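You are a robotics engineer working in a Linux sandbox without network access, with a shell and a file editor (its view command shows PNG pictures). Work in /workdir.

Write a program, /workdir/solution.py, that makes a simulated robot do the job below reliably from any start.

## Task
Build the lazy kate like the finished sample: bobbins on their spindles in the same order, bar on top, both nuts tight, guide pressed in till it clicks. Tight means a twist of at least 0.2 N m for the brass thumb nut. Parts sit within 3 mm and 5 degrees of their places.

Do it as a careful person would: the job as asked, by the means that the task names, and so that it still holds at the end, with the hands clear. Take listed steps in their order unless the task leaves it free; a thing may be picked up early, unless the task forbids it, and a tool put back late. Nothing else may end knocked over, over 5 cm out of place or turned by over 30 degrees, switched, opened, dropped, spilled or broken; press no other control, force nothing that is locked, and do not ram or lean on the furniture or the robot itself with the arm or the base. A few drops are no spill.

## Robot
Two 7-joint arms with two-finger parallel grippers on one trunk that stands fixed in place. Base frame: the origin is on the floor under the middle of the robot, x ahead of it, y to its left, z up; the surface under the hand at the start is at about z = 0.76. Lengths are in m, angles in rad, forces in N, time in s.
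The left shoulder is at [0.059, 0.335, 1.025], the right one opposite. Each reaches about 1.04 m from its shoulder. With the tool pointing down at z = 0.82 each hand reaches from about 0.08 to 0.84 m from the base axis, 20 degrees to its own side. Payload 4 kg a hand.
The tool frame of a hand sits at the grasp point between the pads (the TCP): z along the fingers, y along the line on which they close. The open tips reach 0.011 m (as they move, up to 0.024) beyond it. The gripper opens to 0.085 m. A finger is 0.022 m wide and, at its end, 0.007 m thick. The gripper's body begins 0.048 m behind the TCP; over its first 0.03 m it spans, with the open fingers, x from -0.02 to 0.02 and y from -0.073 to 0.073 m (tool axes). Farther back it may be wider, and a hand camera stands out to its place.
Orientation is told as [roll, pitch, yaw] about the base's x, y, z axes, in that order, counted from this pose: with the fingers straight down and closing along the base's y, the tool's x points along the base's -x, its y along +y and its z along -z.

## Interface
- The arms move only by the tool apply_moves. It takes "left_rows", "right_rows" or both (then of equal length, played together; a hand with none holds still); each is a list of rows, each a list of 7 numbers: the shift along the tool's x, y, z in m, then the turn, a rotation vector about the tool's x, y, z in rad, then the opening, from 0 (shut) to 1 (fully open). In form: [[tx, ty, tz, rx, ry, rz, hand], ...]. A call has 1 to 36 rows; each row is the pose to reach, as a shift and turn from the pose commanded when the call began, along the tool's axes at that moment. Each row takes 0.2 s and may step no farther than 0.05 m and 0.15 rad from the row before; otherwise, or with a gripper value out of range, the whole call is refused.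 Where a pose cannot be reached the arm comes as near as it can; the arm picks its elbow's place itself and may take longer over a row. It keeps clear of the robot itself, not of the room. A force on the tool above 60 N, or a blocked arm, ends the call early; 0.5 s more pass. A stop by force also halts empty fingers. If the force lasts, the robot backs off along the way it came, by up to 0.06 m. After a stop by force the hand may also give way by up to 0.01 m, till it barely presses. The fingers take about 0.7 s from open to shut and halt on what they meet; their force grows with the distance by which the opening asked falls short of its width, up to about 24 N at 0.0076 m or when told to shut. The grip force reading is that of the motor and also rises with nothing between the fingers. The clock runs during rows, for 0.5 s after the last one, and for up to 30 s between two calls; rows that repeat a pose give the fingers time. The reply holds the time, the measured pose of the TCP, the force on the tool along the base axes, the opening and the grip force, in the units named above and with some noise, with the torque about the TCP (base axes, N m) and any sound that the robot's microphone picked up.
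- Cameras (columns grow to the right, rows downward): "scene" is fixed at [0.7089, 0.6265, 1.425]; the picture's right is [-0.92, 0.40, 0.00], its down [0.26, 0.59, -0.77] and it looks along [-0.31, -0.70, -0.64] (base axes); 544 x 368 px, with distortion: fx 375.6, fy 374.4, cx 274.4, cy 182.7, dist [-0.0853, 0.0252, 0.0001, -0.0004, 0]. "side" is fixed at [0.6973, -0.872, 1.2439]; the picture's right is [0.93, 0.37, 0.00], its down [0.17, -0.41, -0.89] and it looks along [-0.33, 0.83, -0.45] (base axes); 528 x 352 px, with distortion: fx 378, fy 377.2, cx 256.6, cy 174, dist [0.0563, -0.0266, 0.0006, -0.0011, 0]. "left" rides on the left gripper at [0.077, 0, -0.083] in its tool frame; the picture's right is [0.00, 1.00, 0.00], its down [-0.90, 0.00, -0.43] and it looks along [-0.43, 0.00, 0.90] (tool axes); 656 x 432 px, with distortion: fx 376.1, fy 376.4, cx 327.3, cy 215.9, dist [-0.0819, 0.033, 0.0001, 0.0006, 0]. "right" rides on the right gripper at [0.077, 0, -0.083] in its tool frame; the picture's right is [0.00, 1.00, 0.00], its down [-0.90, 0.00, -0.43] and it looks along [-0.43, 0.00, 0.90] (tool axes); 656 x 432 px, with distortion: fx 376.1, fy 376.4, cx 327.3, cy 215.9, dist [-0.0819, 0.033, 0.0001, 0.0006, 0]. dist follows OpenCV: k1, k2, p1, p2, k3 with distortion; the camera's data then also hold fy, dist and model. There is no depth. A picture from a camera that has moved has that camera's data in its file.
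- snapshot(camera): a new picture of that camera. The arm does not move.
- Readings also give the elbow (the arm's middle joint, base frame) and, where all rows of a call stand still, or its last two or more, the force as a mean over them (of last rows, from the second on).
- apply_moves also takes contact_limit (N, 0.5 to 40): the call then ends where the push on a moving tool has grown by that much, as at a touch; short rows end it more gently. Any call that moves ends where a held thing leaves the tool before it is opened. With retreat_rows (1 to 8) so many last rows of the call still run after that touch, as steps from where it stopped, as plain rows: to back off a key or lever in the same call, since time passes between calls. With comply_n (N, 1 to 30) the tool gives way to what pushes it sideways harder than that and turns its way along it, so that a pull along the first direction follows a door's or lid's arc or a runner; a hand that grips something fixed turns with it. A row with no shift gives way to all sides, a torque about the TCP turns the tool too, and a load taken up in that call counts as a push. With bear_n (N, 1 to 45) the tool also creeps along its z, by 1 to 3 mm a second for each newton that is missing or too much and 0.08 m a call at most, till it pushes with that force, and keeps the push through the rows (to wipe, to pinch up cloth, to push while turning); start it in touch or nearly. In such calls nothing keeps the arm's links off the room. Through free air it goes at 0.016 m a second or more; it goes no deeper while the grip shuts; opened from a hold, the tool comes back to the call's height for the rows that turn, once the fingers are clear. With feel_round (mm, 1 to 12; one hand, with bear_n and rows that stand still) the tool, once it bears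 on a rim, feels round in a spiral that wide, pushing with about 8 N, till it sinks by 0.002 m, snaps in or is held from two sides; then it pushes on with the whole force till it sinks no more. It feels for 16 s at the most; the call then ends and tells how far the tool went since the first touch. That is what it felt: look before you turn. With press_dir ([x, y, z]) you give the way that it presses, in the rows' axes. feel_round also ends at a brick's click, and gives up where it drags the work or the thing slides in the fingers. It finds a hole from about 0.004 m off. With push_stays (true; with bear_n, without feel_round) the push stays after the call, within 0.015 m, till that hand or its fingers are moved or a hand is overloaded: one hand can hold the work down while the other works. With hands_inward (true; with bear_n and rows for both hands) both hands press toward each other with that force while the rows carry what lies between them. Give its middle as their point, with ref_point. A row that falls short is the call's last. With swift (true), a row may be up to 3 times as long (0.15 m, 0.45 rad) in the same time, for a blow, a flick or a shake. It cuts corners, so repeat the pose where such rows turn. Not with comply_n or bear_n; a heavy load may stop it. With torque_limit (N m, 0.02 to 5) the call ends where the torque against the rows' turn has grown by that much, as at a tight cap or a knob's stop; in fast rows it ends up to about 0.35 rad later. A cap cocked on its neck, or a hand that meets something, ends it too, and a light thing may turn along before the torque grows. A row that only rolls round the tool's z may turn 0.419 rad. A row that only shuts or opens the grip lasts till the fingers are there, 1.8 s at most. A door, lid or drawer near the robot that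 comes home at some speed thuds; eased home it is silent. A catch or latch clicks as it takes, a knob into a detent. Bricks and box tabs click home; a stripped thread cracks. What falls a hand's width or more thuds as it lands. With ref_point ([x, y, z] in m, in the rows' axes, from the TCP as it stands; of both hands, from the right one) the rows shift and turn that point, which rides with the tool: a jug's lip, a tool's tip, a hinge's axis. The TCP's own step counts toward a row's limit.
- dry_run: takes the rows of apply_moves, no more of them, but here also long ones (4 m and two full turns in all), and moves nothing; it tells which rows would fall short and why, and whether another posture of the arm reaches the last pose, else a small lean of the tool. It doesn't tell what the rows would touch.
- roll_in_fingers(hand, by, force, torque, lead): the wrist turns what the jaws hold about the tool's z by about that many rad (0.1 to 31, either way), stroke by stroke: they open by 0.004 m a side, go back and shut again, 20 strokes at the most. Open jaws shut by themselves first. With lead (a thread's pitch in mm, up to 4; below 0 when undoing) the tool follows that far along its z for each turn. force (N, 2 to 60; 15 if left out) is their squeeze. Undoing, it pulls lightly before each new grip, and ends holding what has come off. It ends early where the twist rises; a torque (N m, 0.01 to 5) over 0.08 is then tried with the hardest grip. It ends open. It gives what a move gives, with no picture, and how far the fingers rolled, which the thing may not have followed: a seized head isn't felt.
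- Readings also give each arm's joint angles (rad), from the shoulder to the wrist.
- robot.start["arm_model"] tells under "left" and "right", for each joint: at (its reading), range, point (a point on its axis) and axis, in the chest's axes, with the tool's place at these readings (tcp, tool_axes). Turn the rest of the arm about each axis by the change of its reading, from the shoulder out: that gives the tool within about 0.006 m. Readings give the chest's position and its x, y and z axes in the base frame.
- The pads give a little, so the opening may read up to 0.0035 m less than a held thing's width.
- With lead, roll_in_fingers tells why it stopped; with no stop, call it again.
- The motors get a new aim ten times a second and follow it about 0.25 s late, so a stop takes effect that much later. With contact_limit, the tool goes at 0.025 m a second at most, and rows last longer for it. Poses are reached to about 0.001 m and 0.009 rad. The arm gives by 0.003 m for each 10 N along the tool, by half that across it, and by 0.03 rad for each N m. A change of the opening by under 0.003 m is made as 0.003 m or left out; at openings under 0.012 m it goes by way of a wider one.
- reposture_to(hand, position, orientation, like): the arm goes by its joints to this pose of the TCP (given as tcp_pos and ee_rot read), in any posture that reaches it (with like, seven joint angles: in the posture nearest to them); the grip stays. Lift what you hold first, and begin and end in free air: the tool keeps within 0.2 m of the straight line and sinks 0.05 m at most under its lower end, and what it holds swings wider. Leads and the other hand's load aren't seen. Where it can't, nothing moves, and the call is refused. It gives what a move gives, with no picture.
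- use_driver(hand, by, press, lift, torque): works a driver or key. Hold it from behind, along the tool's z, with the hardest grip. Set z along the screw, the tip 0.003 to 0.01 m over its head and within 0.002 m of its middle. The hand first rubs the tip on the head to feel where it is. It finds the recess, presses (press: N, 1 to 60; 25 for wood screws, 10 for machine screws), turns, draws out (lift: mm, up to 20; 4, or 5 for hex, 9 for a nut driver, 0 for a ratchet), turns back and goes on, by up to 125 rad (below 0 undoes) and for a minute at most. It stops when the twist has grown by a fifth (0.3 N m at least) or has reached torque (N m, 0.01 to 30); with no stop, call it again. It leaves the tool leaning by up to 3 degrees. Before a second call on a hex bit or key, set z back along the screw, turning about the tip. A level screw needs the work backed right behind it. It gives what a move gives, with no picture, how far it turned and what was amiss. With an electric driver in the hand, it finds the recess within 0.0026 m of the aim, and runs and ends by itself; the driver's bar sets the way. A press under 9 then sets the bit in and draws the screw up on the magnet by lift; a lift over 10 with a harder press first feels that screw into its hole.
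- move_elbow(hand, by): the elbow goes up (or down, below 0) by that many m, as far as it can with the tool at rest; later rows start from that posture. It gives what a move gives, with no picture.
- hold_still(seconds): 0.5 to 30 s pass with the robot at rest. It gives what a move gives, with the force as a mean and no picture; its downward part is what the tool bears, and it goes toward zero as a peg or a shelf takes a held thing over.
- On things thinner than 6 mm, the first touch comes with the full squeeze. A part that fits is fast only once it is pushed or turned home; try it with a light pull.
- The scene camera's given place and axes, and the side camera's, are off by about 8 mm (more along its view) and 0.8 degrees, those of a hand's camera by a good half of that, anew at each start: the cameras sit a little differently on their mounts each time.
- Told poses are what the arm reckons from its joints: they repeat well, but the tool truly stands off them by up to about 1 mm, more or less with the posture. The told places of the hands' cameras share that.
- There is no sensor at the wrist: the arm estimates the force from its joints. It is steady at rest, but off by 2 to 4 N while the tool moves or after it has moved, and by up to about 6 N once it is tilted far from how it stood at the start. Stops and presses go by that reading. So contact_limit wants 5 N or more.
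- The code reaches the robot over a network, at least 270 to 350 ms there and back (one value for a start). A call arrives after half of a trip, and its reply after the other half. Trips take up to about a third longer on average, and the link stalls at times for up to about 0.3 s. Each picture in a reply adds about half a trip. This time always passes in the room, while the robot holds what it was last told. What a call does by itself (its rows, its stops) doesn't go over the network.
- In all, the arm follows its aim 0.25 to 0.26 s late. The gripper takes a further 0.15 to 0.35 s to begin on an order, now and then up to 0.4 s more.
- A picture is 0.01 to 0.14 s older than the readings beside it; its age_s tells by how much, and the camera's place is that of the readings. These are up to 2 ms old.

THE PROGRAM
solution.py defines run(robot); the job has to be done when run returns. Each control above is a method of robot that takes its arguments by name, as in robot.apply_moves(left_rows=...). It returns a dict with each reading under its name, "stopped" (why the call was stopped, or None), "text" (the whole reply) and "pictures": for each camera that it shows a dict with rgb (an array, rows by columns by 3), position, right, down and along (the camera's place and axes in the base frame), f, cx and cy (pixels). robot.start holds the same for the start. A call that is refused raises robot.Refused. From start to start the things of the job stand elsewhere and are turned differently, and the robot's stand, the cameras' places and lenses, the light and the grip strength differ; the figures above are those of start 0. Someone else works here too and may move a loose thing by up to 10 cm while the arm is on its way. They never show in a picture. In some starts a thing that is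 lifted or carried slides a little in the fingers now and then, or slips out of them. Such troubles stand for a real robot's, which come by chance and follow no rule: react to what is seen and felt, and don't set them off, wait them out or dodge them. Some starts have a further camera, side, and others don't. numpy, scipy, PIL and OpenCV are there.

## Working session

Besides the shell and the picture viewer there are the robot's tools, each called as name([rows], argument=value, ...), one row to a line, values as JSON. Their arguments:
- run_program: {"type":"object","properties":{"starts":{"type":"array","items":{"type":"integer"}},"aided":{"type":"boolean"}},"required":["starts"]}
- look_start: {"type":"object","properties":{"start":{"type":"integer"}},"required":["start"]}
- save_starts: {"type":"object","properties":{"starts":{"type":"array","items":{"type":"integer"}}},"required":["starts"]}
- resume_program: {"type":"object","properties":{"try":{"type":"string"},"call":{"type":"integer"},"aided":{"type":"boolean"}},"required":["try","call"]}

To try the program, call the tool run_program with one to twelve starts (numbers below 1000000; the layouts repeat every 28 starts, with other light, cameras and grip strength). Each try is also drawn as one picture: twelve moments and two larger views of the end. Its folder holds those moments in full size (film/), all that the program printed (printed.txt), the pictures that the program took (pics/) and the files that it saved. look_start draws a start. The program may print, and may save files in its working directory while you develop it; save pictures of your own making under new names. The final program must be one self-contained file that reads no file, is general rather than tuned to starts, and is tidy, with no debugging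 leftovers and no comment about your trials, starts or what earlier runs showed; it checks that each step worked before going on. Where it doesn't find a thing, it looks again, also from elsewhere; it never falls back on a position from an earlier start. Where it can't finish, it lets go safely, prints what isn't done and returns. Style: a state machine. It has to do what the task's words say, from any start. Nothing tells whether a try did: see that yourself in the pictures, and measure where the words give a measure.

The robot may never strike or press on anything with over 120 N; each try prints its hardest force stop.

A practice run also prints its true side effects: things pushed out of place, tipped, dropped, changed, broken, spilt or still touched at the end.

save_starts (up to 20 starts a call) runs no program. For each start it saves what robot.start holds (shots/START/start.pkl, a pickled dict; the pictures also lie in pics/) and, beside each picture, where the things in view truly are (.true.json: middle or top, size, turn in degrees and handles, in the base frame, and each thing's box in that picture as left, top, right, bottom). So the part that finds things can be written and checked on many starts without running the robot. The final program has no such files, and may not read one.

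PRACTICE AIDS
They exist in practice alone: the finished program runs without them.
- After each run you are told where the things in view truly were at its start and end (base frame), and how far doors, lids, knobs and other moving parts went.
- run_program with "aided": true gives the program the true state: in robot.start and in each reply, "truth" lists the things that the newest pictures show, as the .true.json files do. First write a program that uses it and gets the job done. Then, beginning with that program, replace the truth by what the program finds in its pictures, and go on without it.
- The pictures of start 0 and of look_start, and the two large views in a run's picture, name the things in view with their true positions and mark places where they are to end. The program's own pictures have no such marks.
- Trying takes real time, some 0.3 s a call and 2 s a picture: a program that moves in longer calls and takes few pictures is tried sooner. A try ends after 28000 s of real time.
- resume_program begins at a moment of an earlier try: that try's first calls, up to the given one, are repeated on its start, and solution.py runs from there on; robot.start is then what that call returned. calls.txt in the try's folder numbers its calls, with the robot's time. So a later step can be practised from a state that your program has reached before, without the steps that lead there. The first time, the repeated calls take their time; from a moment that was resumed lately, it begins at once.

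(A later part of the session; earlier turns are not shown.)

```bash
cd /workdir; cat dev/p1_core.py dev/p2_shapes.py
```

```text
"""Builds the lazy kate: spindles, bobbins, top bar, thumb nuts and thread guide."""
import contextlib
import functools
import heapq
import itertools
from collections import namedtuple

import cv2
import numpy as np
from scipy.spatial.transform import Rotation, Slerp

# ---------------------------------------------------------------- dimensions (m)

TABLE = 0.760
BOARD = 0.0295
POST, STUD = 0.1075, 0.1345
PITCH, STUD_SPAN, GUIDE_AHEAD = 0.068, 0.115, 0.058
STAND, TABLE_AHEAD = 0.032, 0.235
NUT_TRAVEL, THREAD_ANGLE = 0.006, 6 * 2 * np.pi

FULL_OPENING = 0.085
UPPER_ARM, FOREARM, WRIST_TO_TCP = 0.4207, 0.3145, 0.3095
CAMERA_PLACE, CAMERA_PITCH = np.array([0.077, 0.0, -0.083]), 0.445

UP = np.array([0.0, 0.0, 1.0])

Pose = namedtuple("Pose", "p R")
HERE = Pose(np.zeros(3), np.eye(3))


class StepFailed(Exception):
    """A step did not have the effect that it should have."""


# ---------------------------------------------------------------- geometry

def norm(v):
    return np.linalg.norm(v, axis=-1)


def unit(v):
    return v / np.maximum(norm(v), 1e-12)[..., None]


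def wrap(angle):
    return (angle + np.pi) % (2 * np.pi) - np.pi


def turn(vector):
    return Rotation.from_rotvec(vector).as_matrix()


def turn_of(R):
    return Rotation.from_matrix(R).as_rotvec()


def heading(angle):
    return np.array([np.cos(angle), np.sin(angle), 0.0])


def bearing(v):
    return float(np.arctan2(v[1], v[0]))


def at_height(p, z):
    return np.array([p[0], p[1], z])


def is_upright(pose):
    return abs(pose.R[2, 2]) > 0.7


def to_world(pose, points):
    return pose.p + np.asarray(points) @ pose.R.T


def to_local(pose, points):
    return (points - pose.p) @ pose.R


def compose(a, b):
    return Pose(to_world(a, b.p), a.R @ b.R)


def inverse(a):
    return Pose(-a.p @ a.R, a.R.T)


def shifted(pose, shift):
    return Pose(pose.p + shift, pose.R)


def nudged(pose, twist):
    return Pose(pose.p + twist[:3], turn(twist[3:]) @ pose.R)


def turned_about(pose, point, vector):
    R = turn(vector)
    return Pose(point + R @ (pose.p - point), R @ pose.R)


def turn_onto(a, b):
    """The least turn that takes one direction onto another."""
    return turn(unit(np.cross(a, b)) * np.arccos(np.clip(unit(a) @ unit(b), -1.0, 1.0)))


def jaw_axes(jaws, tilt):
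    """Tool axes with the jaws along that line and the fingers down, but by tilt towards the camera's side."""
    ahead = unit(np.cross(UP, jaws))
    up = np.cross(jaws, ahead)
    return np.column_stack([np.cos(tilt) * ahead + np.sin(tilt) * up, jaws, np.sin(tilt) * ahead - np.cos(tilt) * up])


def tool_axes(azimuth, tilt):
    return jaw_axes(np.cross(heading(azimuth), UP), tilt)


def drawn_up(tool, distance):
    """The tool pose raised as steeply as it can be without moving along the jaws."""
    return shifted(tool, distance * unit(UP - tool.R[2, 1] * tool.R[:, 1]))


def between(a, b, step, angle_step):
    """Poses after a up to b, evenly spaced."""
    w = turn_of(b.R @ a.R.T)
    n = max(1, int(np.ceil(max(norm(b.p - a.p) / step, norm(w) / angle_step))))
    return [Pose(a.p + (b.p - a.p) * k / n, turn(w * k / n) @ a.R) for k in range(1, n + 1)]


def along_route(route, step, angle_step):
    return [pose for a, b in zip(route, route[1:]) for pose in between(a, b, step, angle_step)]


# ---------------------------------------------------------------- shapes

CLOTH, DARK, PINE, BEECH = (70, 78, 100), (60, 35, 20), (240, 212, 160), (220, 188, 130)
BROWN, CREAM, BRASS, WHITE = (175, 115, 80), (245, 232, 210), (215, 180, 70), (235, 232, 228)
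STEEL, DULL_BRASS, GLOSSY, UNKNOWN = (170, 165, 160), (145, 110, 40), (320, 295, 240), (np.nan, np.nan, np.nan)


class Solid:
    """A box, or a cylinder along z, in the axes of the thing that it belongs to."""

    def __init__(self, low, high, colour, is_round):
        self.centre, self.half = np.add(high, low) / 2, np.abs(np.subtract(high, low)) / 2
        self.colour, self.is_round = np.array(colour, float), is_round

    def moved(self, shift):
        return Solid(self.centre - self.half + shift, self.centre + self.half + shift, self.colour, self.is_round)

    def distance(self, points):
        q = np.abs(points - self.centre)
        if self.is_round:
            q = np.stack([np.hypot(q[..., 0], q[..., 1]), q[..., 2]], -1) - self.half[1:]
        else:
            q = q - self.half
        return norm(np.maximum(q, 0.0)) + np.minimum(q.max(-1), 0.0)

    def entry(self, origin, rays):
        """How far each ray (a column) runs before it enters; inf where it misses."""
        o = origin - self.centre
        with np.errstate(all="ignore"):
            a, b = (-self.half - o)[:, None] / rays, (self.half - o)[:, None] / rays
            near, far = np.minimum(a, b), np.maximum(a, b)
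            if self.is_round:
                across = rays[0] ** 2 + rays[1] ** 2
                middle = -(o[:2] @ rays[:2]) / across
                span = np.sqrt(middle ** 2 - (o[:2] @ o[:2] - self.half[0] ** 2) / across)
                near[0], far[0] = middle - span, middle + span
            near, far = near.max(0), far.min(0)
            return np.where((near <= far) & (near > 0), near, np.inf)

    def edges(self, eye, spacing):
        """Points and directions on every line that may show as an outline from the eye."""
        def line(middle, axis):
            n = int(np.clip(2 * self.half[axis] / spacing, 1, 24))
            along = np.eye(3)[axis]
            return middle + np.outer((2 * np.arange(n) + 1 - n) / n * self.half[axis], along), np.tile(along, (n, 1))

        if self.is_round:
            r, offset = self.half[0], eye - self.centre
            angles = np.linspace(0, 2 * np.pi, int(np.clip(2 * np.pi * r / spacing, 16, 48)), endpoint=False)
            ring = np.stack([np.cos(angles), np.sin(angles), 0 * angles], 1)
            ends = (-1, 1) if self.half[2] > 1e-4 else (0,)
            lines = [(r * ring + end * self.half[2] * UP, np.cross(UP, ring)) for end in ends]
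            if norm(offset[:2]) > r and len(ends) > 1:
                graze = np.arccos(r / norm(offset[:2]))
                lines += [line(r * heading(bearing(offset) + side * graze), 2) for side in (-1, 1)]
        elif self.half[2] > 1e-4:
            lines = [line(self.half * np.roll([0, a, b], axis), axis)
                     for axis in range(3) for a in (-1, 1) for b in (-1, 1)]
        else:
            lines = [line(self.half * np.eye(3)[1 - axis] * side, axis) for axis in range(2) for side in (-1, 1)]
        return np.vstack([p for p, _ in lines]) + self.centre, np.vstack([d for _, d in lines])

    def surface(self, spacing):
        ticks = [np.linspace(-1, 1, int(np.ceil(2 * h / spacing)) + 1) for h in self.half]
        grid = np.stack(np.meshgrid(*ticks), -1).reshape(-1, 3)
        grid = grid[np.abs(grid).max(1) == 1]
        if self.is_round:
            grid[:, :2] = unit(grid[:, :2]) * np.abs(grid[:, :2]).max(1, keepdims=True)
        return self.centre + grid * self.half


def block(x, y, z, colour=UNKNOWN):
    return Solid(*zip(x, y, z), colour, False)


def slab(x, y, thickness, colour):
    """A board whose top alone has a known colour, as its sides may lie in any shade."""
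    return [block(x, y, (-1e-4, 0.0), colour), block(x, y, (-thickness, -1e-4))]


def rod(radius, z, colour=UNKNOWN, x=0.0, y=0.0):
    return Solid((x - radius, y - radius, z[0]), (x + radius, y + radius, z[1]), colour, True)


def hole(radius, z, x=0.0, y=0.0):
    return rod(radius, (z - 5e-5, z + 5e-5), DARK, x, y)


SLOTS = (-PITCH, 0.0, PITCH)
STUDS = (-STUD_SPAN, STUD_SPAN)
STAND_SLOTS = (-0.075, -0.025, 0.025, 0.075)
FRAME = [*slab((-0.078, 0.035), (-0.13, 0.13), 0.025, PINE), *[rod(0.0091, (0.0, POST), BEECH, y=y) for y in STUDS]]
SHAPES = {
    "base": [*FRAME, *[rod(0.003, (POST, STUD), STEEL, y=y) for y in STUDS],
             *[hole(0.0048, 0.0, y=y) for y in SLOTS], hole(0.0048, 0.0, x=-GUIDE_AHEAD)],
    "sample": [*FRAME, rod(0.0095, (0.0, 0.04), WHITE, x=-GUIDE_AHEAD),
               block((-0.013, 0.013), (-0.13, 0.13), (POST, POST + 0.014), BROWN),
               *[rod(0.0135, (POST + 0.014, POST + 0.03), BRASS, y=y) for y in STUDS],
               block((0.0, 0.025), (-0.075, 0.075), (POST + 0.014, 0.16)),
               *[rod(0.026, (0.0, 0.098), y=y) for y in SLOTS]],
    "stand": slab((-0.025, 0.025), (-0.095, 0.095), STAND, BROWN),
    "spindle": [rod(0.005, (-0.0715, 0.03), BEECH), rod(0.005, (0.03, 0.0715), PINE), rod(0.003, (-0.074, 0.074), BEECH)],
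    "bobbin": [rod(0.026, (0.04, 0.049), CREAM), rod(0.026, (-0.049, -0.04), CREAM),
               rod(0.024, (-0.04, 0.04)), hole(0.006, 0.049), hole(0.006, -0.049)],
    "bar": [block((-0.013, 0.013), (-0.13, 0.13), (-0.007, 0.007), BROWN),
            *[hole(0.006, z, y=y) for y in SLOTS for z in (-0.007, 0.007)],
            *[hole(0.0038, z, y=y) for y in STUDS for z in (-0.007, 0.007)]],
    "nut": [rod(0.0133, (0.0078, 0.008), BRASS), rod(0.0133, (-0.0038, 0.0078), DULL_BRASS),
            rod(0.0133, (-0.004, -0.0038), BRASS), rod(0.008, (-0.0078, -0.004), DULL_BRASS),
            rod(0.008, (-0.008, -0.0078), BRASS), hole(0.003, 0.008), hole(0.003, -0.008)],
    "guide": [rod(0.0095, (0.013, 0.028), WHITE), rod(0.0095, (-0.012, 0.001), WHITE),
              rod(0.006, (0.003, 0.01), WHITE), rod(0.0085, (0.001, 0.003)), rod(0.0085, (0.01, 0.013)),
              rod(0.005, (-0.026, -0.012), BRASS), rod(0.003, (-0.028, -0.026), BRASS)],
}


def fallen_shape(kind, thread):
    """The part as it shows when it lies on its side, against the board too."""
    if kind == "bobbin":
        return [rod(0.024, (-0.04, 0.04), thread), *SHAPES[kind][:2], *SHAPES[kind][3:]]
    if kind == "nut":
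        return [rod(0.0133, (-0.004, 0.0078), BRASS), rod(0.008, (-0.008, -0.004), BRASS),
                rod(0.0133, (0.0078, 0.008), CLOTH)]
    return [rod(0.0047, (-0.073, 0.073), GLOSSY)] if kind == "spindle" else SHAPES[kind]


def finger_reach(width):
    """How far the fingertips stand beyond the TCP."""
    return 0.024 + 0.057 * (np.sqrt(1 - (width / 0.114 - 0.1) ** 2) - 0.995)


def gripper_shape(width):
    tip, gap = finger_reach(width), width / 2
    shape = [block((-0.02, 0.02), (-0.037, 0.037), (-0.105, -0.048)), rod(0.0375, (-0.14, -0.105)),
             rod(0.046, (-WRIST_TO_TCP, -0.14)), block((-0.055, -0.035), (-0.018, 0.018), (-0.125, -0.085)),
             block((0.062, 0.097), (-0.02, 0.02), (-0.125, -0.088)),
             block((0.04, 0.08), (-0.045, 0.045), (-0.165, -0.14))]
    for side in (-1, 1):
        shape += [block((-0.011, 0.011), (side * gap, side * (gap + 0.0075)), (tip - 0.02, tip)),
                  block((-0.011, 0.011), (side * gap, side * (gap + 0.0125)), (tip - 0.0375, tip - 0.02)),
                  block((-0.0135, 0.0135), (side * gap, side * (gap + 0.03)), (tip - 0.06, tip - 0.033)),
                  block((-0.0195, 0.0195), (side * 0.012, side * (0.062 + width / 6)), (-0.09, -0.044))]
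    return shape


class Thing:
    """Something with a shape and a place."""

    def __init__(self, kind, pose, solids=None):
        self.kind, self.pose = kind, pose
        self.solids = solids or SHAPES[kind]
        self.centres, halves = np.array([[solid.centre, solid.half] for solid in self.solids]).swapaxes(0, 1)
        self.radii, self.radius = norm(halves), norm(np.abs(self.centres) + halves).max()
        self.thread = None

    def at(self, pose):
        return Thing(self.kind, pose, self.solids)

    def surface(self, spacing):
        return to_world(self.pose, np.vstack([solid.surface(spacing) for solid in self.solids]))

    def distance(self, points):
        local = to_local(self.pose, points)
        return np.min([s.distance(local) for s in self.solids], axis=0)


def lowest_point(thing):
    return thing.surface(0.01)[:, 2].min()


def first_hit(things, eye, rays):
    """For each ray the number of the solid that it meets first (-1 for none), and its colour."""
    depth, number, count = np.full(len(rays), np.inf), np.full(len(rays), -1), 0
    for thing in things:
        origin, local = to_local(thing.pose, eye), thing.pose.R.T @ rays.T
        offsets = thing.centres - origin
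        aside = norm(offsets) ** 2 - np.maximum((offsets @ local).max(1), 0.0) ** 2
        for i in np.flatnonzero(aside < thing.radii ** 2):
            entry = thing.solids[i].entry(origin, local)
            number[entry < depth] = count + i
            depth = np.minimum(depth, entry)
        count += len(thing.solids)
    return number, np.array([solid.colour for thing in things for solid in thing.solids] + [CLOTH])[number]
```

```bash
cd /workdir; cat dev/p3_vision.py dev/p4_arm.py
```

```text
# ---------------------------------------------------------------- pictures

Outline = namedtuple("Outline", "points outward contrast")
Match = namedtuple("Match", "view outline edge normal found")
Fit = namedtuple("Fit", "pose share witnesses points")
BLOOM = 0.8
WORK_AREA = ((0.36, 0.90), (-0.66, 0.72))
UPRIGHT, LYING, TURNED_OVER = (turn([0.0, angle, 0.0]) for angle in (0.0, np.pi / 2, np.pi))


def hue_part(difference, share):
    """A difference of colours less that share of its grey, which changes with glare and shade."""
    return difference - share * difference.mean(-1, keepdims=True)


def outline_of(thing, eye, others, pixel):
    """The thing's colour edges as they show from the eye; pixel is the angle that one pixel spans."""
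    spacing = 3 * pixel * norm(thing.pose.p - eye)
    lines = {i: solid.edges(to_local(thing.pose, eye), spacing)
             for i, solid in enumerate(thing.solids) if np.isfinite(solid.colour[0])}
    owner = np.concatenate([np.full(len(points), i) for i, (points, _) in lines.items()])
    points, directions = (np.vstack(field) for field in zip(*lines.values()))
    rays = unit(to_world(thing.pose, points) - eye)
    across = unit(np.cross(rays, directions @ thing.pose.R.T))
    number, colour = first_hit([thing, *others], eye, np.vstack([rays - 0.6 * pixel * across,
                                                                 rays + 0.6 * pixel * across]))
    mine, colour = number.reshape(2, -1) == owner, colour.reshape(2, -1, 3)
    sign = np.where(mine[0], 1.0, -1.0)[:, None]
    difference = sign * (colour[0] - colour[1])
    keep = (mine[0] != mine[1]) & (np.nan_to_num(norm(hue_part(difference, 0.7))) > 40)
    return Outline(points[keep], (sign * across)[keep], difference[keep])


class View:
    """One picture of a hand camera, freed of distortion."""

    def __init__(self, picture, mount_error, gripper):
        self.K = np.array([[picture["f"], 0, picture["cx"]], [0, picture["fy"], picture["cy"]], [0, 0, 1.0]])
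        self.rgb = cv2.undistort(np.asarray(picture["rgb"]), self.K, np.array(picture["dist"], float))
        self.rgb = self.rgb.astype(np.float32)
        u, _, vt = np.linalg.svd(np.column_stack([picture["right"], picture["down"], picture["along"]]))
        self.told = Pose(np.array(picture["position"], float), u @ vt)
        self.mount_error, self.gripper = mount_error, gripper
        self.pixel, self.slack = 1 / self.K[0, 0], 0.001

    @property
    def camera(self):
        return compose(self.told, Pose(self.mount_error[:3], turn(self.mount_error[3:])))

    def project(self, points):
        q = to_local(self.camera, points) @ self.K.T
        return q[..., :2] / np.maximum(q[..., 2:], 1e-6)

    def contains(self, uv, margin=2):
        return ((uv >= margin) & (uv < np.array(self.rgb.shape[1::-1]) - 1 - margin)).all(-1)

    def sample(self, uv):
        uv = np.clip(uv, -9, 9999).astype(np.float32)
        return cv2.remap(self.rgb, uv[..., 0], uv[..., 1], cv2.INTER_LINEAR, borderMode=cv2.BORDER_REPLICATE)

    def uncovered(self):
        """Where the picture is not filled by the hand's own fingers."""
        mask = np.ones(self.rgb.shape[:2], np.uint8)
        for solid in self.gripper.solids:
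            points = to_world(self.gripper.pose, solid.surface(0.01))
            points = points[to_local(self.camera, points)[:, 2] > 0.02]
            if len(points) > 2:
                cv2.fillConvexPoly(mask, cv2.convexHull(self.project(points).astype(np.int32)), 0)
        return cv2.erode(mask, np.ones((15, 15), np.uint8), borderValue=0)

    def outline(self, thing, others):
        outline = outline_of(thing, self.camera.p, [self.gripper, *others], self.pixel)
        seen = self.contains(self.project(to_world(thing.pose, outline.points)))
        return Outline(*[field[seen] for field in outline])

    def find_edges(self, pose, outline, reach):
        """Searches across the outline for the nearest strong edges of the right contrast."""
        uv = self.project(to_world(pose, outline.points))
        normal = unit((outline.outward @ self.camera.R)[:, :2])
        steps = np.arange(-reach - 1.0, reach + 1.1, 0.5)
        along = np.array([-1.5, 0.0, 1.5])[:, None, None, None] * (normal[:, ::-1] * [1, -1])[:, None]
        grid = (uv[:, None] + steps[:, None] * normal[:, None] + along).reshape(-1, len(steps), 2)
        weights = np.stack([unit(hue_part(outline.contrast, 0.5)), 1.3 * unit(hue_part(outline.contrast, 1.0))], -1)
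        level = self.sample(grid).reshape(3, len(uv), -1, 3) @ weights
        slopes = (level[:, :, :-2] - level[:, :, 2:]).max(-1)
        slope = slopes.mean(0)
        a, b, c = slope[:, :-2], slope[:, 1:-1], slope[:, 2:]
        offset = steps[2:-2] + 0.25 * (a - c) / np.minimum(a - 2 * b + c, -1e-6)
        straight = slopes.min(0)[:, 1:-1] > 0.45 * b
        merit = np.where((b >= a) & (b > c) & straight & (b > 7), b, 0) * np.exp(-(steps[2:-2] / (reach + 1)) ** 2)
        best = np.arange(len(uv)), merit.argmax(1)
        found = merit[best] > 0
        return Match(self, outline, uv + np.where(found, offset[best], 0)[:, None] * normal, normal, found)


def on_table(shift=0.02, yaw=0.2, height=0.0003, lean=0.001):
    """Spread of the six ways in which a thing at rest may be off its assumed place."""
    return np.diag([shift, shift, height, lean, lean, yaw])


def outlines(thing, views, others):
    """The views that show the thing, each with its outline."""
    shown = []
    for view in views:
        offset = to_local(view.camera, thing.pose.p)
        if offset[2] > 0.02 and view.contains(view.project(thing.pose.p), -thing.radius / view.pixel / norm(offset)):
            shown.append((view, view.outline(thing, others)))
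    return [(view, outline) for view, outline in shown if len(outline.points) >= 8]


def match(thing, views, others, reach):
    return [view.find_edges(thing.pose, outline, reach) for view, outline in outlines(thing, views, others)]


def misfit(pose, m):
    """Pixels by which the outline misses each found edge, their change with the thing's pose, and the bright side."""
    points, normal, camera = to_world(pose, m.outline.points[m.found]), m.normal[m.found], m.view.camera
    q = to_local(camera, points)
    slope = np.column_stack([normal, -(normal * q[:, :2]).sum(1) / q[:, 2]]) / (m.view.pixel * q[:, 2:]) @ camera.R.T
    return (((m.view.project(points) - m.edge[m.found]) * normal).sum(1),
            np.hstack([slope, np.cross(points - pose.p, slope)]), np.sign(m.outline.contrast[m.found].sum(1)))


def improve(x, misses, scale):
    """A few robust Gauss-Newton steps on the misfits of some views, in each of which bright things may bloom."""
    for _ in range(5):
        stiffness, pull = np.eye(len(x)), -x
        for miss, change, bright in misses(x):
            weight = 1 / (1 + (miss / scale) ** 2) ** 2 / (0.1 + len(miss) / 200)
            bloom = weight * bright / np.sqrt(weight.sum() + BLOOM ** -2)
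            weighted = change.T * weight - np.outer(change.T @ bloom, bloom)
            stiffness, pull = stiffness + weighted @ change, pull - weighted @ miss
        x = x + np.linalg.solve(stiffness, pull)
    return x


def judge(pose, matches, misfits):
    """The share of the outline that is borne out, where views that bear out little count less."""
    good = np.array([(np.abs(miss) < 1.2).sum() for miss, _, _ in misfits])
    points = np.array([len(m.found) for m in matches])
    witness = good > 0.45 * points
    weight = np.where(witness | (len(matches) < 3), 1.0, 0.5)
    return Fit(pose, weight @ good / max(30, weight @ points), int(witness.sum()), points.sum())


def fit(thing, views, others, freedom, reaches=(6, 4, 3, 2)):
    """Moves the thing's outline onto the pictures' edges, along the columns of freedom and by each view's slack."""
    shown = outlines(thing, views, others)
    common = np.hstack([freedom, np.zeros((6, 3 * len(shown)))])
    ways = {view: common.copy() for view, _ in shown}
    for i, view in enumerate(ways if len(shown) > 1 else ()):
        ways[view][:3, 6 + 3 * i:9 + 3 * i] = view.slack * np.eye(3)

    def place(x, way=common):
        return nudged(thing.pose, way @ x)

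    def misses(x):
        for m in matches:
            miss, change, bright = misfit(place(x, ways[m.view]), m)
            yield miss, change @ ways[m.view], bright

    x = drawn_at = np.zeros(common.shape[1])
    for reach in reaches:
        if norm(common @ (x - drawn_at) * [1, 1, 1, 0.1, 0.1, 0.1]) > 0.003:
            shown, drawn_at = outlines(thing.at(place(x)), ways, others), x
        matches = [view.find_edges(place(x, ways[view]), outline, reach) for view, outline in shown]
        if sum(m.found.sum() for m in matches) < 8:
            return Fit(thing.pose, 0.0, 0, sum(len(m.found) for m in matches))
        x = improve(x, misses, 0.6 * reach)
    return judge(place(x), matches, misses(x))


def edge_field(views, plane, colour, known):
    """For each point of a level plane, the direction in which the views agree that the colour sets in."""
    eye = plane.mean((0, 1)) + 9 * UP
    below = [thing for thing in known if lowest_point(thing) < plane[0, 0, 2]]
    backdrop = first_hit(below, eye, unit(plane.reshape(-1, 3) - eye))[1].reshape(plane.shape).astype(np.float32)
    is_plain = norm(cv2.blur(backdrop, (5, 5)) - backdrop) < 1
    weights = np.where(is_plain[..., None], unit(hue_part(colour - backdrop, 0.5)), 0.0).astype(np.float32)
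    field, looks = np.zeros((*plane.shape[:2], 2), np.float32), np.zeros(plane.shape[:2], np.float32)
    for view in views:
        uv = view.project(plane).astype(np.float32)
        seen = cv2.remap(view.uncovered, uv, None, cv2.INTER_NEAREST)
        flat = cv2.GaussianBlur(cv2.remap(cv2.blur(view.rgb, (2, 2)), uv, None, cv2.INTER_LINEAR), (0, 0), 0.8)
        slope = np.einsum("aijc,ijc->ija", np.gradient(flat, axis=(0, 1)), weights)
        field += slope / (norm(slope)[..., None] + 6) * seen[..., None]
        looks += seen
    return field / (looks[..., None] + 0.7)


def candidates(thing, levels, views, known, area, count):
    """Likely places of a thing that rests like this one, from its outline in the planes of those levels."""
    cell = 0.0035 if thing.radius > 0.09 else 0.002
    ground = np.stack(np.meshgrid(*[np.arange(low, high, cell) for low, high in area], [0.0], indexing="ij"), -1)[:, :, 0]
    colour, half = thing.solids[0].colour, int(thing.radius / cell) + 2
    fields = [cv2.copyMakeBorder(edge_field(views, ground + level * UP, colour, known), *[half] * 4, cv2.BORDER_CONSTANT)
              for level in levels]

    floor = PINE if lowest_point(thing) > TABLE + 0.02 else CLOTH
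    outline = outline_of(thing, thing.pose.p + 3 * UP, [Thing("floor", HERE, [rod(1.0, (0.0, 0.1), floor)])], 0.0003)
    points = outline.points @ thing.pose.R.T
    inward = -outline.outward * np.sign(outline.contrast @ hue_part(colour - floor, 0.5))[:, None]
    gaps = np.abs(thing.pose.p[2] + points[:, 2:] - levels)
    layer = np.where(gaps.min(1) < 0.011, gaps.argmin(1), -1)
    is_round = thing.solids[0].is_round and thing.pose.R[2, 2] ** 2 > 0.5
    span = np.pi if thing.kind in ("base", "sample", "guide", "nut") or len(levels) > 1 else np.pi / 2
    best, best_yaw = np.zeros(ground.shape[:2]), np.zeros(ground.shape[:2])
    for yaw in [0.0] if is_round else np.arange(-span, span, min(2.2 / half, 0.2)):
        R = turn(yaw * UP)[:2]
        patterns = np.zeros((len(levels) + 1, 2 * half + 1, 2 * half + 1, 2), np.float32)
        np.add.at(patterns, (layer, *np.round(R @ points.T / cell).astype(int) + half), inward @ R.T / sum(layer >= 0))
        score = sum(cv2.matchTemplate(field, pattern, cv2.TM_CCORR) for field, pattern in zip(fields, patterns))
        best_yaw[score > best] = yaw
        best = np.maximum(best, score)
    peaks = np.argwhere((best == cv2.dilate(best, np.ones((9, 9), np.uint8))) & (best > 0.12))
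    peaks = sorted(map(tuple, peaks), key=lambda peak: -best[peak])[:count]
    return [Pose(at_height(ground[peak], thing.pose.p[2]), turn(best_yaw[peak] * UP) @ thing.pose.R) for peak in peaks]


def fit_singly(base, views):
    """The base fitted in each view by itself, for cameras whose mounts are not known well."""
    return [fit(base, [view], [], on_table(height=0.008, lean=0.01), (14, 10, 7, 3, 2)) for view in views]


def calibrate(mount_error, base, views):
    """Finds how the camera sits on its mount from views of the base; gives the fit of the base."""
    spread, freedom = np.array([0.004, 0.004, 0.006, 0.008, 0.008, 0.008]), on_table(height=0.0007)

    def place(x):
        mount_error[:] = spread * x[:6]
        return nudged(base.pose, freedom @ x[6:])

    def misses(x):
        pose = place(x)
        for m in matches:
            miss, change, bright = misfit(pose, m)
            shift, spin = change[:, :3], change[:, 3:] + np.cross(pose.p - m.view.camera.p, change[:, :3])
            by_mount = -np.hstack([shift @ m.view.told.R, spin @ m.view.told.R]) * spread
            yield miss, np.hstack([by_mount, change @ freedom]), bright

    matches = [m for view, found in zip(views, fit_singly(base, views)) if found.share > 0.6
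               for m in match(base.at(found.pose), [view], [], 2)]
    if len(matches) < 2:
        return Fit(base.pose, 0.0, 0, 0)
    x = improve(np.append(mount_error / spread, np.zeros(6)), misses, 30.0)
    for scale, reach in ((3.0, 5), (2.0, 3), (1.2, 2), (0.8, 2)):
        x = improve(x, misses, scale)
        matches = match(base.at(place(x)), views, [], reach)
    return judge(place(x), matches, misses(x))


def thread_colour(pose, views, others):
    """The colour of the thread of a bobbin that stands or lies there."""
    bobbin, samples = Thing("bobbin", pose), []
    for view in views:
        aims = to_world(pose, bobbin.solids[2].surface(0.008) * [0.7, 0.7, 0.8])
        number, _ = first_hit([bobbin, view.gripper, *others], view.camera.p, unit(aims - view.camera.p))
        uv = view.project(aims)
        uv = uv[(number == 2) & view.contains(uv)]
        if len(uv):
            samples.append(view.sample(uv[None])[0])
    if sum(map(len, samples)) < 15:
        return None
    colours = np.vstack(samples)
    return np.median(200 * unit(colours), axis=0)


# ---------------------------------------------------------------- arms

NEAREST, FARTHEST = 0.28, 0.727
READY_JOINTS = [-0.3, -0.08, 0.1, 1.86, -0.2, 0.96, 0.55]
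READINGS_ZERO = np.diag([-1.0, 1.0, -1.0])


class FellShort(StepFailed):
    """The arm could not follow."""


class Arm:
    """One arm: its readings, the pose last commanded, and moves in base coordinates."""

    def __init__(self, robot, name):
        self.robot, self.name = robot, name
        side = 1.0 if name == "left" else -1.0
        self.shoulder = np.array(robot.start["chest position"]) + [0.06, 0.335 * side, 0.0]
        self.ready = Pose(np.array([0.44, 0.45 * side, 1.10]), tool_axes(0.0, CAMERA_PITCH))
        self.side = side
        self.reading = robot.start
        self.aim, self.opening = self.pose, self.width
        self.mount_error = np.zeros(6)
        self.held = None
        self.heard = ""

    @property
    def pose(self):
        R = Rotation.from_euler("xyz", self.reading[self.name + "_ee_rot"]).as_matrix()
        return Pose(np.array(self.reading[self.name + "_tcp_pos"]), R @ READINGS_ZERO)

    @property
    def width(self):
        return self.reading[self.name + "_gripper_width"]

    @property
    def force(self):
        return np.array(self.reading[self.name + "_contact_force"])

    @property
    def moment(self):
        return np.array(self.reading[self.name + "_moment"])

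    @property
    def gripper(self):
        return Thing("gripper", self.pose, gripper_shape(self.width))

    @property
    def wrist(self):
        """The wrist with the room that the robot keeps round it."""
        return Thing("wrist", self.pose, [rod(0.08, (-WRIST_TO_TCP - 0.07, -0.1))])

    @property
    def load(self):
        return self.held.at(compose(self.pose, self.held.pose))

    def rows(self, poses):
        hand = float(np.clip(self.opening / FULL_OPENING, 0.0, 1.0))
        p, R = self.aim
        return [[*map(float, (q.p - p) @ R), *map(float, turn_of(R.T @ q.R)), hand] for q in poses]

    def play(self, poses, **options):
        """Runs one row for each pose; tells whether a touch or a twist stopped it."""
        for i in range(0, len(poses), 36):
            chunk = poses[i:i + 36]
            self.reading = self.robot.apply_moves(**{self.name + "_rows": self.rows(chunk)}, **options)
            stopped, short = self.reading["stopped"], "out of reach" in self.reading["text"]
            self.heard += str(self.reading.get("heard", ""))
            self.aim = self.pose if stopped or short or "bear_n" in options else chunk[-1]
            if self.held and self.opening == 0 and ("left the tool" in str(stopped) or self.width < 0.004):
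                kind, self.held = self.held.kind, None
                raise StepFailed(f"the {kind} slipped out of the fingers")
            if short and norm(self.pose.p - chunk[-1].p) + 0.1 * norm(turn_of(self.pose.R @ chunk[-1].R.T)) > 0.004:
                raise FellShort(f"the {self.name} hand fell short")
            if stopped and not options:
                raise StepFailed(f"the {self.name} hand met something")
            if stopped:
                return True
        return False

    def move(self, goal, step=0.03, **options):
        return self.play(between(self.aim, goal, step, 0.1), **options)

    def travel(self, poses):
        """Goes through free air, and there draws the tracked command to what is measured."""
        self.play([*poses, poses[-1]])
        error = np.append(self.pose.p - self.aim.p, turn_of(self.pose.R @ self.aim.R.T))
        self.aim = nudged(self.aim, error * (0.5 if norm(error[:3]) < 0.002 else 1.0))

    def settle(self, goal, point):
        """Goes to the goal and corrects until the point, which rides with the tool, stands right."""
        for _ in range(4):
            self.travel(between(self.aim, goal, 0.01, 0.05))
            if norm((to_world(self.pose, to_local(goal, point)) - point)[:2]) < 0.0004:
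                break

    def rise(self, height):
        """Goes up by that much, or as far as the arm can."""
        with contextlib.suppress(FellShort):
            self.travel(between(self.aim, self.within_reach(drawn_up(self.aim, height)), 0.012, 0.1))

    def bear_down(self, force, **options):
        self.play([self.aim] * 15, bear_n=force, press_dir=(-UP @ self.aim.R).tolist(), **options)

    def grip(self, opening):
        self.opening = opening
        self.play([self.aim, self.aim])

    def reposture(self):
        angles = Rotation.from_matrix(self.ready.R @ READINGS_ZERO).as_euler("xyz")
        self.reading = self.robot.reposture_to(hand=self.name, position=self.ready.p.tolist(),
                                               orientation=angles.tolist(), like=READY_JOINTS)
        self.aim = self.pose

    @property
    def is_contorted(self):
        return np.abs(np.subtract(self.reading[self.name + "_joint angles"], READY_JOINTS)).max() > 0.9

    def keep_elbow_up(self):
        if self.reading[self.name + "_elbow"][2] < 1.15 and norm(self.to_wrist(self.aim)) < 0.62:
            self.reading = self.robot.move_elbow(hand=self.name, by=0.2)

    def look(self):
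        picture = self.robot.snapshot(camera=self.name)["pictures"][self.name]
        return View(picture, self.mount_error, self.gripper)

    def can_follow(self, poses):
        rows = self.rows(poses[::-(len(poses) // 36 + 1)][::-1])
        return "would fall short" not in self.robot.dry_run(**{self.name + "_rows": rows})["text"]

    def to_wrist(self, pose):
        return pose.p - WRIST_TO_TCP * pose.R[:, 2] - self.shoulder

    def wrist_angles(self, pose):
        """Bend of the wrist and twist of the hand for this pose, with the elbow straight up."""
        reach, line = norm(self.to_wrist(pose)), unit(self.to_wrist(pose))
        hinge = unit(np.cross(UP, line))
        cosine = (reach ** 2 + FOREARM ** 2 - UPPER_ARM ** 2) / (2 * reach * FOREARM)
        forearm = turn(hinge * np.arccos(np.clip(cosine, -1.0, 1.0))) @ line
        y, z = pose.R[:, 1], pose.R[:, 2]
        carried = turn_onto(forearm, z) @ hinge
        return np.arccos(np.clip(forearm @ z, -1.0, 1.0)), np.arctan2(np.cross(carried, -y) @ z, -carried @ y)

    def strain(self, pose):
        """How awkward the pose is for this arm; inf where it is out of reach."""
        reach = norm(self.to_wrist(pose))
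        if not NEAREST <= reach <= FARTHEST:
            return np.inf
        bend, twist = self.wrist_angles(pose)
        if bend > 1.85 or abs(twist) > 2.6:
            return np.inf
        near_trunk = max(0.0, 0.4 - reach) + max(0.0, 0.3 - norm((self.shoulder + self.to_wrist(pose))[:2]))
        return 0.12 * twist ** 2 + 15 * max(0.0, reach - 0.67) + 100 * max(0.0, reach - 0.71) + 12 * near_trunk

    def within_reach(self, pose, margin=0.0):
        """The pose, shifted level towards or away from the shoulder as far as that is needed."""
        wrist = self.to_wrist(pose)
        level = np.sqrt(max(np.clip(norm(wrist), NEAREST + margin, FARTHEST - margin) ** 2 - wrist[2] ** 2, 0.0))
        return shifted(pose, (level - norm(wrist[:2])) * heading(bearing(wrist)))


def view_pose(target, azimuth, tilt, distance, lead=0.17):
    """Tool pose whose camera has the target at that distance, by the angle lead above its axis."""
    R, slope = tool_axes(azimuth, tilt), tilt - CAMERA_PITCH + lead
    sight = np.sin(slope) * heading(azimuth) - np.cos(slope) * UP
    return Pose(target - distance * sight - R @ CAMERA_PLACE, R)
```

```bash
cd /workdir; cat dev/p5_plan.py
```

```text
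# ---------------------------------------------------------------- planning

Plan = namedtuple("Plan", "arm part part_pose opening grasp goal is_detour")
GRIP_WIDTH = {"spindle": 0.010, "bobbin": 0.052, "bar": 0.026, "nut": 0.0265, "guide": 0.019}
PINCHES = {"spindle": (0.044, 0.02, 0.062, 0.0), "bobbin": (0.027, 0.0), "nut": (0.002,), "guide": (0.014, 0.022)}
SHALLOW, DEEP = 0.005, 0.018
ENTRY = {"spindle": 0.020, "bobbin": 0.128, "bar": 0.027, "nut": 0.007, "guide": 0.016}
HOVER = 0.007
APPROACH = 0.07
STROKE_STEP = 0.14
ALL_ROUND = np.arange(-np.pi, np.pi, np.pi / 12)
CELL, CORNER = 0.004, np.array([0.0, -1.0])


@functools.lru_cache(maxsize=64)
def gripper_points(width):
    shape = gripper_shape(width)
    return np.vstack([solid.surface(0.014 if i < 6 else 0.007) for i, solid in enumerate(shape)])


def clearance(points, poses, things, enough=0.04):
    """Least distance between the things and points that ride with each of the poses."""
    cloud = np.vstack([to_world(pose, points) for pose in poses])
    least = enough
    for thing in things:
        near = cloud[norm(cloud - thing.pose.p) < thing.radius + least]
        if len(near):
            least = min(least, thing.distance(near).min())
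    return least


def crowding(gap):
    return np.inf if gap < 0.0005 else 2.5 * np.exp(-gap / 0.005)


def by_cost(options):
    return sorted(options, key=lambda option: option[0])


def ranked(options, complete):
    """Completes (cost, option) pairs that come cheapest first, which adds to their cost, and gives them in order."""
    done = []
    for cost, option in itertools.chain(options, [(np.inf, None)]):
        while done and done[0][0] < cost:
            yield done.pop(0)
        if cost == np.inf:
            return
        further_cost, completed = complete(option)
        done = by_cost([*done, (cost + further_cost, completed)])


def cheapest(options, further_cost):
    """Of (cost, option) pairs the one whose cost is least once its further cost is added."""
    return next(ranked(by_cost(options), lambda option: (further_cost(option), option)), (np.inf, None))


def long_axis(kind, pose):
    return pose.R[:, 1 if kind == "bar" else 2]


def grip_width(part, jaws):
    return 0.014 if part.kind == "bar" and abs(part.pose.R[:, 2] @ jaws) > 0.7 else GRIP_WIDTH[part.kind]


def grasp_styles(part):
    """Ways to take the part, with their costs: its pose as counted, the pinched point, how deep, and tool axes."""
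    kind, pose = part.kind, part.pose
    ends = [pose] if kind in ("guide", "nut") else [pose, Pose(pose.p, pose.R @ TURNED_OVER)]
    pose = max(ends, key=lambda end: end.R[2, 2])
    if kind == "bar":
        lines = [sign * pose.R[:, axis] for sign in (1, -1) for axis in (0, 2) if abs(pose.R[2, axis]) < 0.8]
        for jaws, along, side, tilt in itertools.product(lines, (0.0, 0.034, 0.06, 0.09, 0.118), (1, -1),
                                                         (0.3, 0.55, 0.75, 0.95)):
            pinch = to_world(pose, [0.0, side * along, 0.0])
            yield 12 * along + 1.5 * (tilt - 0.3), (pose, pinch, SHALLOW, [jaw_axes(jaws, tilt)])
    elif is_upright(pose):
        depth, best_tilt = (SHALLOW, 0.35) if kind == "nut" else (DEEP, 0.5)
        for tilt in (0.2, 0.35, 0.5, 0.62, 0.78, 0.95):
            all_round = [tool_axes(azimuth, tilt) for azimuth in ALL_ROUND]
            yield 2.5 * abs(tilt - best_tilt), (pose, to_world(pose, PINCHES[kind][0] * UP), depth, all_round)
    else:
        rolls = (0.0, 0.3, -0.3, 0.55, -0.55) if kind == "bobbin" else (0.0, 0.2, -0.2)
        for pose, sign, roll in itertools.product(ends, (1, -1), rolls):
            jaws = turn(roll * pose.R[:, 2]) @ unit(np.cross(sign * pose.R[:, 2], UP))
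            depth = DEEP if kind == "bobbin" and roll == 0 else SHALLOW
            for height, tilt in itertools.product(PINCHES[kind], (-0.9, -0.7, -0.5, -0.3, 0.0, 0.3, 0.6, 0.9)):
                cost = 20 * abs(height - PINCHES[kind][0]) + abs(tilt + 0.5) + 3 * abs(roll)
                yield cost, (pose, to_world(pose, height * UP), depth, [jaw_axes(jaws, tilt)])


def grasp_pose(pinch, depth, R, width, floor):
    """Tool pose with the pinched point that deep between the pads, or less, to keep the fingertips off the floor."""
    tip = finger_reach(width)
    tool = Pose(pinch - R @ [-0.009 * R[2, 0] * (depth == SHALLOW), 0.0, tip - depth], R)
    lowest = tool.p[2] + tip * R[2, 2] - 0.011 * abs(R[2, 0]) - (width / 2 + 0.0075) * abs(R[2, 1])
    return drawn_up(tool, max(0.0, floor + min(0.003, 0.15 * width) - lowest) / norm(R[:2, 1]))


def seated_poses(kind, in_hand, seat):
    """(cost, tool pose) for each way that the held part may be turned on its seat; the bar may lean a little."""
    if kind != "bar":
        return [(0.0, compose(turned_about(seat, seat.p, spin * UP), inverse(in_hand))) for spin in ALL_ROUND]
    underside = seat.p - 0.007 * UP
    return [(40 * abs(lean), turned_about(compose(turned_about(seat, seat.p, spin * UP), inverse(in_hand)),
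                                          underside, lean * seat.R[:, 1]))
            for spin in (0.0, np.pi) for lean in (0.0, 0.025, -0.025, 0.05, -0.05, 0.075, -0.075)]


def release_opening(kind):
    return GRIP_WIDTH[kind] + (0.007 if kind == "bobbin" else 0.012)


def release_rise(kind, seated, things):
    """How far short of its seat the part is let go, for the fingers to stay clear, and their clearance."""
    points = gripper_points(release_opening(kind))
    gap = -1.0
    for rise in (0.0, 0.015, 0.03, 0.045) if kind == "bobbin" else (0.0,):
        gap = clearance(points, [shifted(seated, z * UP) for z in rise + np.arange(0, 0.08, 0.015)], things)
        if gap > 0.003:
            break
    return rise, gap


def plan_seating(arm, kind, in_hand, seat, things, present=None):
    """The cost and the best tool pose at the seat for a part held like this, with little turn from the present."""
    def first_cost(seated):
        change = norm(turn_of(seated.R @ present.R.T)) if present else 0.0
        return arm.strain(seated) + arm.strain(shifted(seated, (ENTRY[kind] + HOVER) * UP)) + 0.5 * (change > 0.15)

    def further_cost(seated):
        rise, gap = release_rise(kind, seated, things)
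        lowest = to_world(seated, gripper_points(release_opening(kind)))[:, 2].min() + rise
        return 30 * rise + crowding(gap) + (np.inf if lowest < TABLE + 0.001 else 0.0)

    return cheapest([(cost + first_cost(seated), seated) for cost, seated in seated_poses(kind, in_hand, seat)],
                    further_cost)


def plan_grasps(arms, part, others, most=np.inf):
    """Ways to take the part, as plans without a goal, with their costs, the easiest first."""
    def crowding_at(plan):
        points = gripper_points(plan.opening)
        if to_world(plan.grasp, points)[:, 2].min() < TABLE:
            return np.inf
        return crowding(clearance(points, [drawn_up(plan.grasp, z) for z in np.linspace(0, APPROACH, 6)], others))

    def best_of(style):
        arm, part_pose, pinch, depth, tool_turns = style
        options = []
        for R in tool_turns:
            width = grip_width(part, R[:, 1])
            grasp = grasp_pose(pinch, depth, R, width, floor)
            if (R[2, 1] ** 2 < 0.01) or to_local(grasp, pinch)[2] < finger_reach(width) - 0.002:
                strain = arm.strain(grasp) + arm.strain(drawn_up(grasp, APPROACH))
                options += [(strain + extra, Plan(arm, part, part_pose, width + margin, grasp, None, False))
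                            for margin, extra in ((0.02, 0.0), (0.009, 0.5))]
        return cheapest(options, crowding_at)

    floor = lowest_point(part)
    return ranked(by_cost((cost, (arm, *style)) for cost, style in grasp_styles(part) for arm in arms if cost < most),
                  best_of)


def plan_transfers(arms, part, seat, others, most=np.inf):
    """Ways to take the part from where it is to the seat, with their costs, the easiest first."""
    def with_seating(plan):
        if grip_width(part, plan.grasp.R[:, 1]) != GRIP_WIDTH[part.kind]:
            return np.inf, None
        cost, seated = plan_seating(plan.arm, part.kind, compose(inverse(plan.grasp), plan.part_pose), seat, others)
        return cost, plan._replace(goal=seated)

    return ranked(plan_grasps(arms, part, others, most), with_seating)


def resting_turns(plan):
    """Turns of the hand after which the part can be let go on the table; a bar on its side then tips flat."""
    kind, jaws = plan.part.kind, plan.grasp.R[:, 1]
    level = turn_onto(jaws, jaws * [1, 1, 0])
    is_thin, jaws = grip_width(plan.part, jaws) != GRIP_WIDTH[kind], level @ jaws
    axis, ahead = level @ long_axis(kind, plan.part_pose), np.cross(jaws, UP)
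    slope = np.arctan2(axis[2], axis @ ahead)
    tips = wrap(slope - np.pi * np.array([0.0, 1.0, 0.5, -0.5][:4 if kind == "bobbin" else 3 if kind == "nut" else 2]))
    return [turn(roll * ahead) @ turn(tip * jaws) @ level
            for tip in tips[np.abs(tips) < 1.8] for roll in ((0.85, -0.85) if is_thin else (0.0,))]


def plan_layings(arms, part, others, spots, edge):
    """Ways to set the part down on one of the spots, each in another pose, with their costs, the easiest first."""
    def with_room(option):
        plan, laid = option
        key = np.append(laid.p, 0.1 * long_axis(part.kind, laid))
        points, load = gripper_points(plan.opening), part.at(laid).surface(0.01)
        if any(norm(key - other) < 0.03 for other in taken) or load[:, 0].min() < edge + 0.025:
            return np.inf, None
        gap = min(clearance(points, [plan.goal], others), clearance(load, [HERE], others))
        if gap < 0.008:
            return np.inf, None
        taken.append(key)
        return crowding(gap - 0.005), option

    options, taken = [], []
    for cost, plan in itertools.islice(plan_grasps(arms, part, others), 16):
        for R in resting_turns(plan):
            middle = (TABLE - lowest_point(part.at(Pose(np.zeros(3), R @ plan.part_pose.R)))) * UP
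            tool = Pose(middle + R @ (plan.grasp.p - plan.part_pose.p), R @ plan.grasp.R)
            drop = max(0.0, TABLE + 0.001 - to_world(tool, gripper_points(plan.opening))[:, 2].min())
            for spin, spot in itertools.product(ALL_ROUND[::2], spots) if drop < 0.007 else ():
                place = Pose(at_height(spot, 0.0), turn(spin * UP))
                goal, laid = compose(place, shifted(tool, drop * UP)), compose(place, Pose(middle, R @ plan.part_pose.R))
                effort = 2 * norm(spot - part.pose.p) + 0.3 * abs(spin) + 100 * drop + 2 * (not is_upright(laid))
                options.append((cost + effort + plan.arm.strain(goal), (plan._replace(goal=goal, is_detour=True), laid)))
    return ranked(by_cost(options), with_room)


def plan_detours(arms, part, seat, others, spots, edge):
    """Ways to set the part down such that it can be taken to the seat from there, the easiest first."""
    def with_onward(option):
        plan, laid = option
        if part.kind == "bar":
            laid = Pose(at_height(laid.p, TABLE + 0.007), turn((bearing(laid.R[:, 1]) - np.pi / 2) * UP))
        return next(plan_transfers(arms, part.at(laid), seat, others, 0.7), (np.inf,))[0], plan

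    return ranked(itertools.islice(plan_layings(arms, part, others, spots, edge), 24), with_onward)


def plan_stroke(arm, nut, things):
    """The longest run of tool poses, clockwise round the nut, in which the hand can turn it."""
    points, floor = gripper_points(release_opening("nut")), lowest_point(nut)
    pinch, ahead, best = nut.pose.p + PINCHES["nut"][0] * UP, bearing(nut.pose.p - arm.shoulder), []
    for tilt in (0.25, 0.35, 0.45, 0.55):
        poses = [grasp_pose(pinch, SHALLOW, tool_axes(ahead + aside, tilt), GRIP_WIDTH["nut"], floor)
                 for aside in np.arange(1.4, -1.41, -STROKE_STEP)]
        free = [arm.strain(shifted(pose, 0.04 * UP)) < 1.0 and clearance(points, [pose], things) > 0.0015
                for pose in poses]
        for is_free, group in itertools.groupby(zip(free, poses), key=lambda pair: pair[0]):
            stroke = [pose for _, pose in group]
            if is_free and len(stroke) > len(best) + 1:
                best = stroke
    return best


def by_way_of(arm, start, goal):
    """The two poses, with one between them where the hand would otherwise roll round the wrong way."""
    if abs(arm.wrist_angles(start)[1] - arm.wrist_angles(goal)[1]) < 2.4:
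        return [start, goal]
    middle = (start.p + goal.p) / 2
    return [start, Pose(middle, tool_axes(bearing(middle - arm.shoulder), 0.6)), goal]


def cells(points):
    return tuple(np.moveaxis(np.clip((points[..., :2] - CORNER) / CELL, 0, 499).astype(int), -1, 0))


def relief(things):
    """Map of the heights that have to be cleared, with some room round each thing."""
    heights = np.full((500, 500), TABLE, np.float32)
    for thing in things:
        points = thing.surface(CELL)
        np.maximum.at(heights, cells(points), points[:, 2])
    return cv2.dilate(heights, cv2.getStructuringElement(cv2.MORPH_ELLIPSE, (7, 7))) + 0.012


def plan_carry(arm, goal, things, edge):
    """Poses that take the held part to the goal low over the table and away from its edge; none if there are none."""
    start, heights, load = arm.aim, relief(things), arm.held.surface(0.007)
    keys = Rotation.from_matrix([pose.R for pose in by_way_of(arm, start, goal)])
    length = 1.25 * norm((goal.p - start.p)[:2]) + 0.03
    shares = np.linspace(0, 1, 3 + int(max(length / 0.016, (keys[1:] * keys[:-1].inv()).magnitude().sum() / 0.1)))
    turns = Slerp(np.linspace(0, 1, len(keys)), keys)(shares).as_matrix()
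    cloud = np.vstack([load, gripper_points(round(arm.width, 3))[::2]]) @ turns.swapaxes(1, 2)
    hang = cloud[:, :len(load), 2].min(1)
    farthest = max(start.p[0], goal.p[0]) + 0.001
    options = []
    for via in [goal.p[:2], *itertools.product(np.arange(farthest, edge + 0.03, -0.03), np.arange(-0.6, 0.7, 0.04))]:
        corners = np.array([start.p[:2], via, goal.p[:2]])
        way = np.append(0.0, np.cumsum(norm(np.diff(corners, axis=0)) + 1e-6))
        if way[-1] < length + 0.05:
            track = np.column_stack([np.interp(shares * way[-1], way, corners[:, i]) for i in range(2)])
            needed = (heights[cells(track[:, None] + cloud[..., :2])] - cloud[..., 2]).max(1)
            z = np.maximum.accumulate(np.maximum(np.maximum(needed, np.append(needed[1:], 0.0)), start.p[2]))
            risk = (0.02 + np.minimum(z + hang - TABLE, 0.12)) * np.interp(track[:, 0] - edge, (0.03, 0.12), (2.5, 1))
            places = np.column_stack([track, z])
            options.append((risk @ norm(np.diff([start.p, *places], axis=0)), list(map(Pose, places, turns))))
    poses = cheapest(options, lambda poses: 0.0005 * max(map(arm.strain, poses[::3])))[1]
    return along_route([start, poses[0], *poses, goal], 0.02, 0.12) if poses else []


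def plan_route(arm, goal, things, opening):
    """Poses that lead up, across and down to the goal, as low as leaves room to spare; none if there is no way."""
    start = arm.aim
    points = gripper_points(round(opening, 3))
    if arm.held:
        points = np.vstack([points, arm.held.surface(0.007)])
    at_ends = min(clearance(points, [pose], things, 0.012) for pose in (start, goal)) - 0.002
    margin = np.clip(min(min(FARTHEST - reach, reach - NEAREST)
                         for reach in (norm(arm.to_wrist(pose)) for pose in (start, goal))), 0.0, 0.02)
    best = -np.inf, None
    for z in np.arange(max(start.p[2], goal.p[2]), 1.22, 0.02):
        tops = [arm.within_reach(Pose(at_height(pose.p, z), pose.R), margin) for pose in by_way_of(arm, start, goal)]
        legs = [[arm.within_reach(pose, margin) for pose in along_route(leg, 0.016, 0.06)]
                for leg in ([start, tops[0]], tops, [tops[-1], goal])]
        spare = min(clearance(points, legs[1], things) - 0.022, clearance(points, legs[0] + legs[2], things) - at_ends)
        if spare > best[0]:
            best = spare, legs
        if spare >= 0:
            break
    return [pose for leg in best[1] for pose in leg[::-2][::-1]] if best[0] > -0.018 else []
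```

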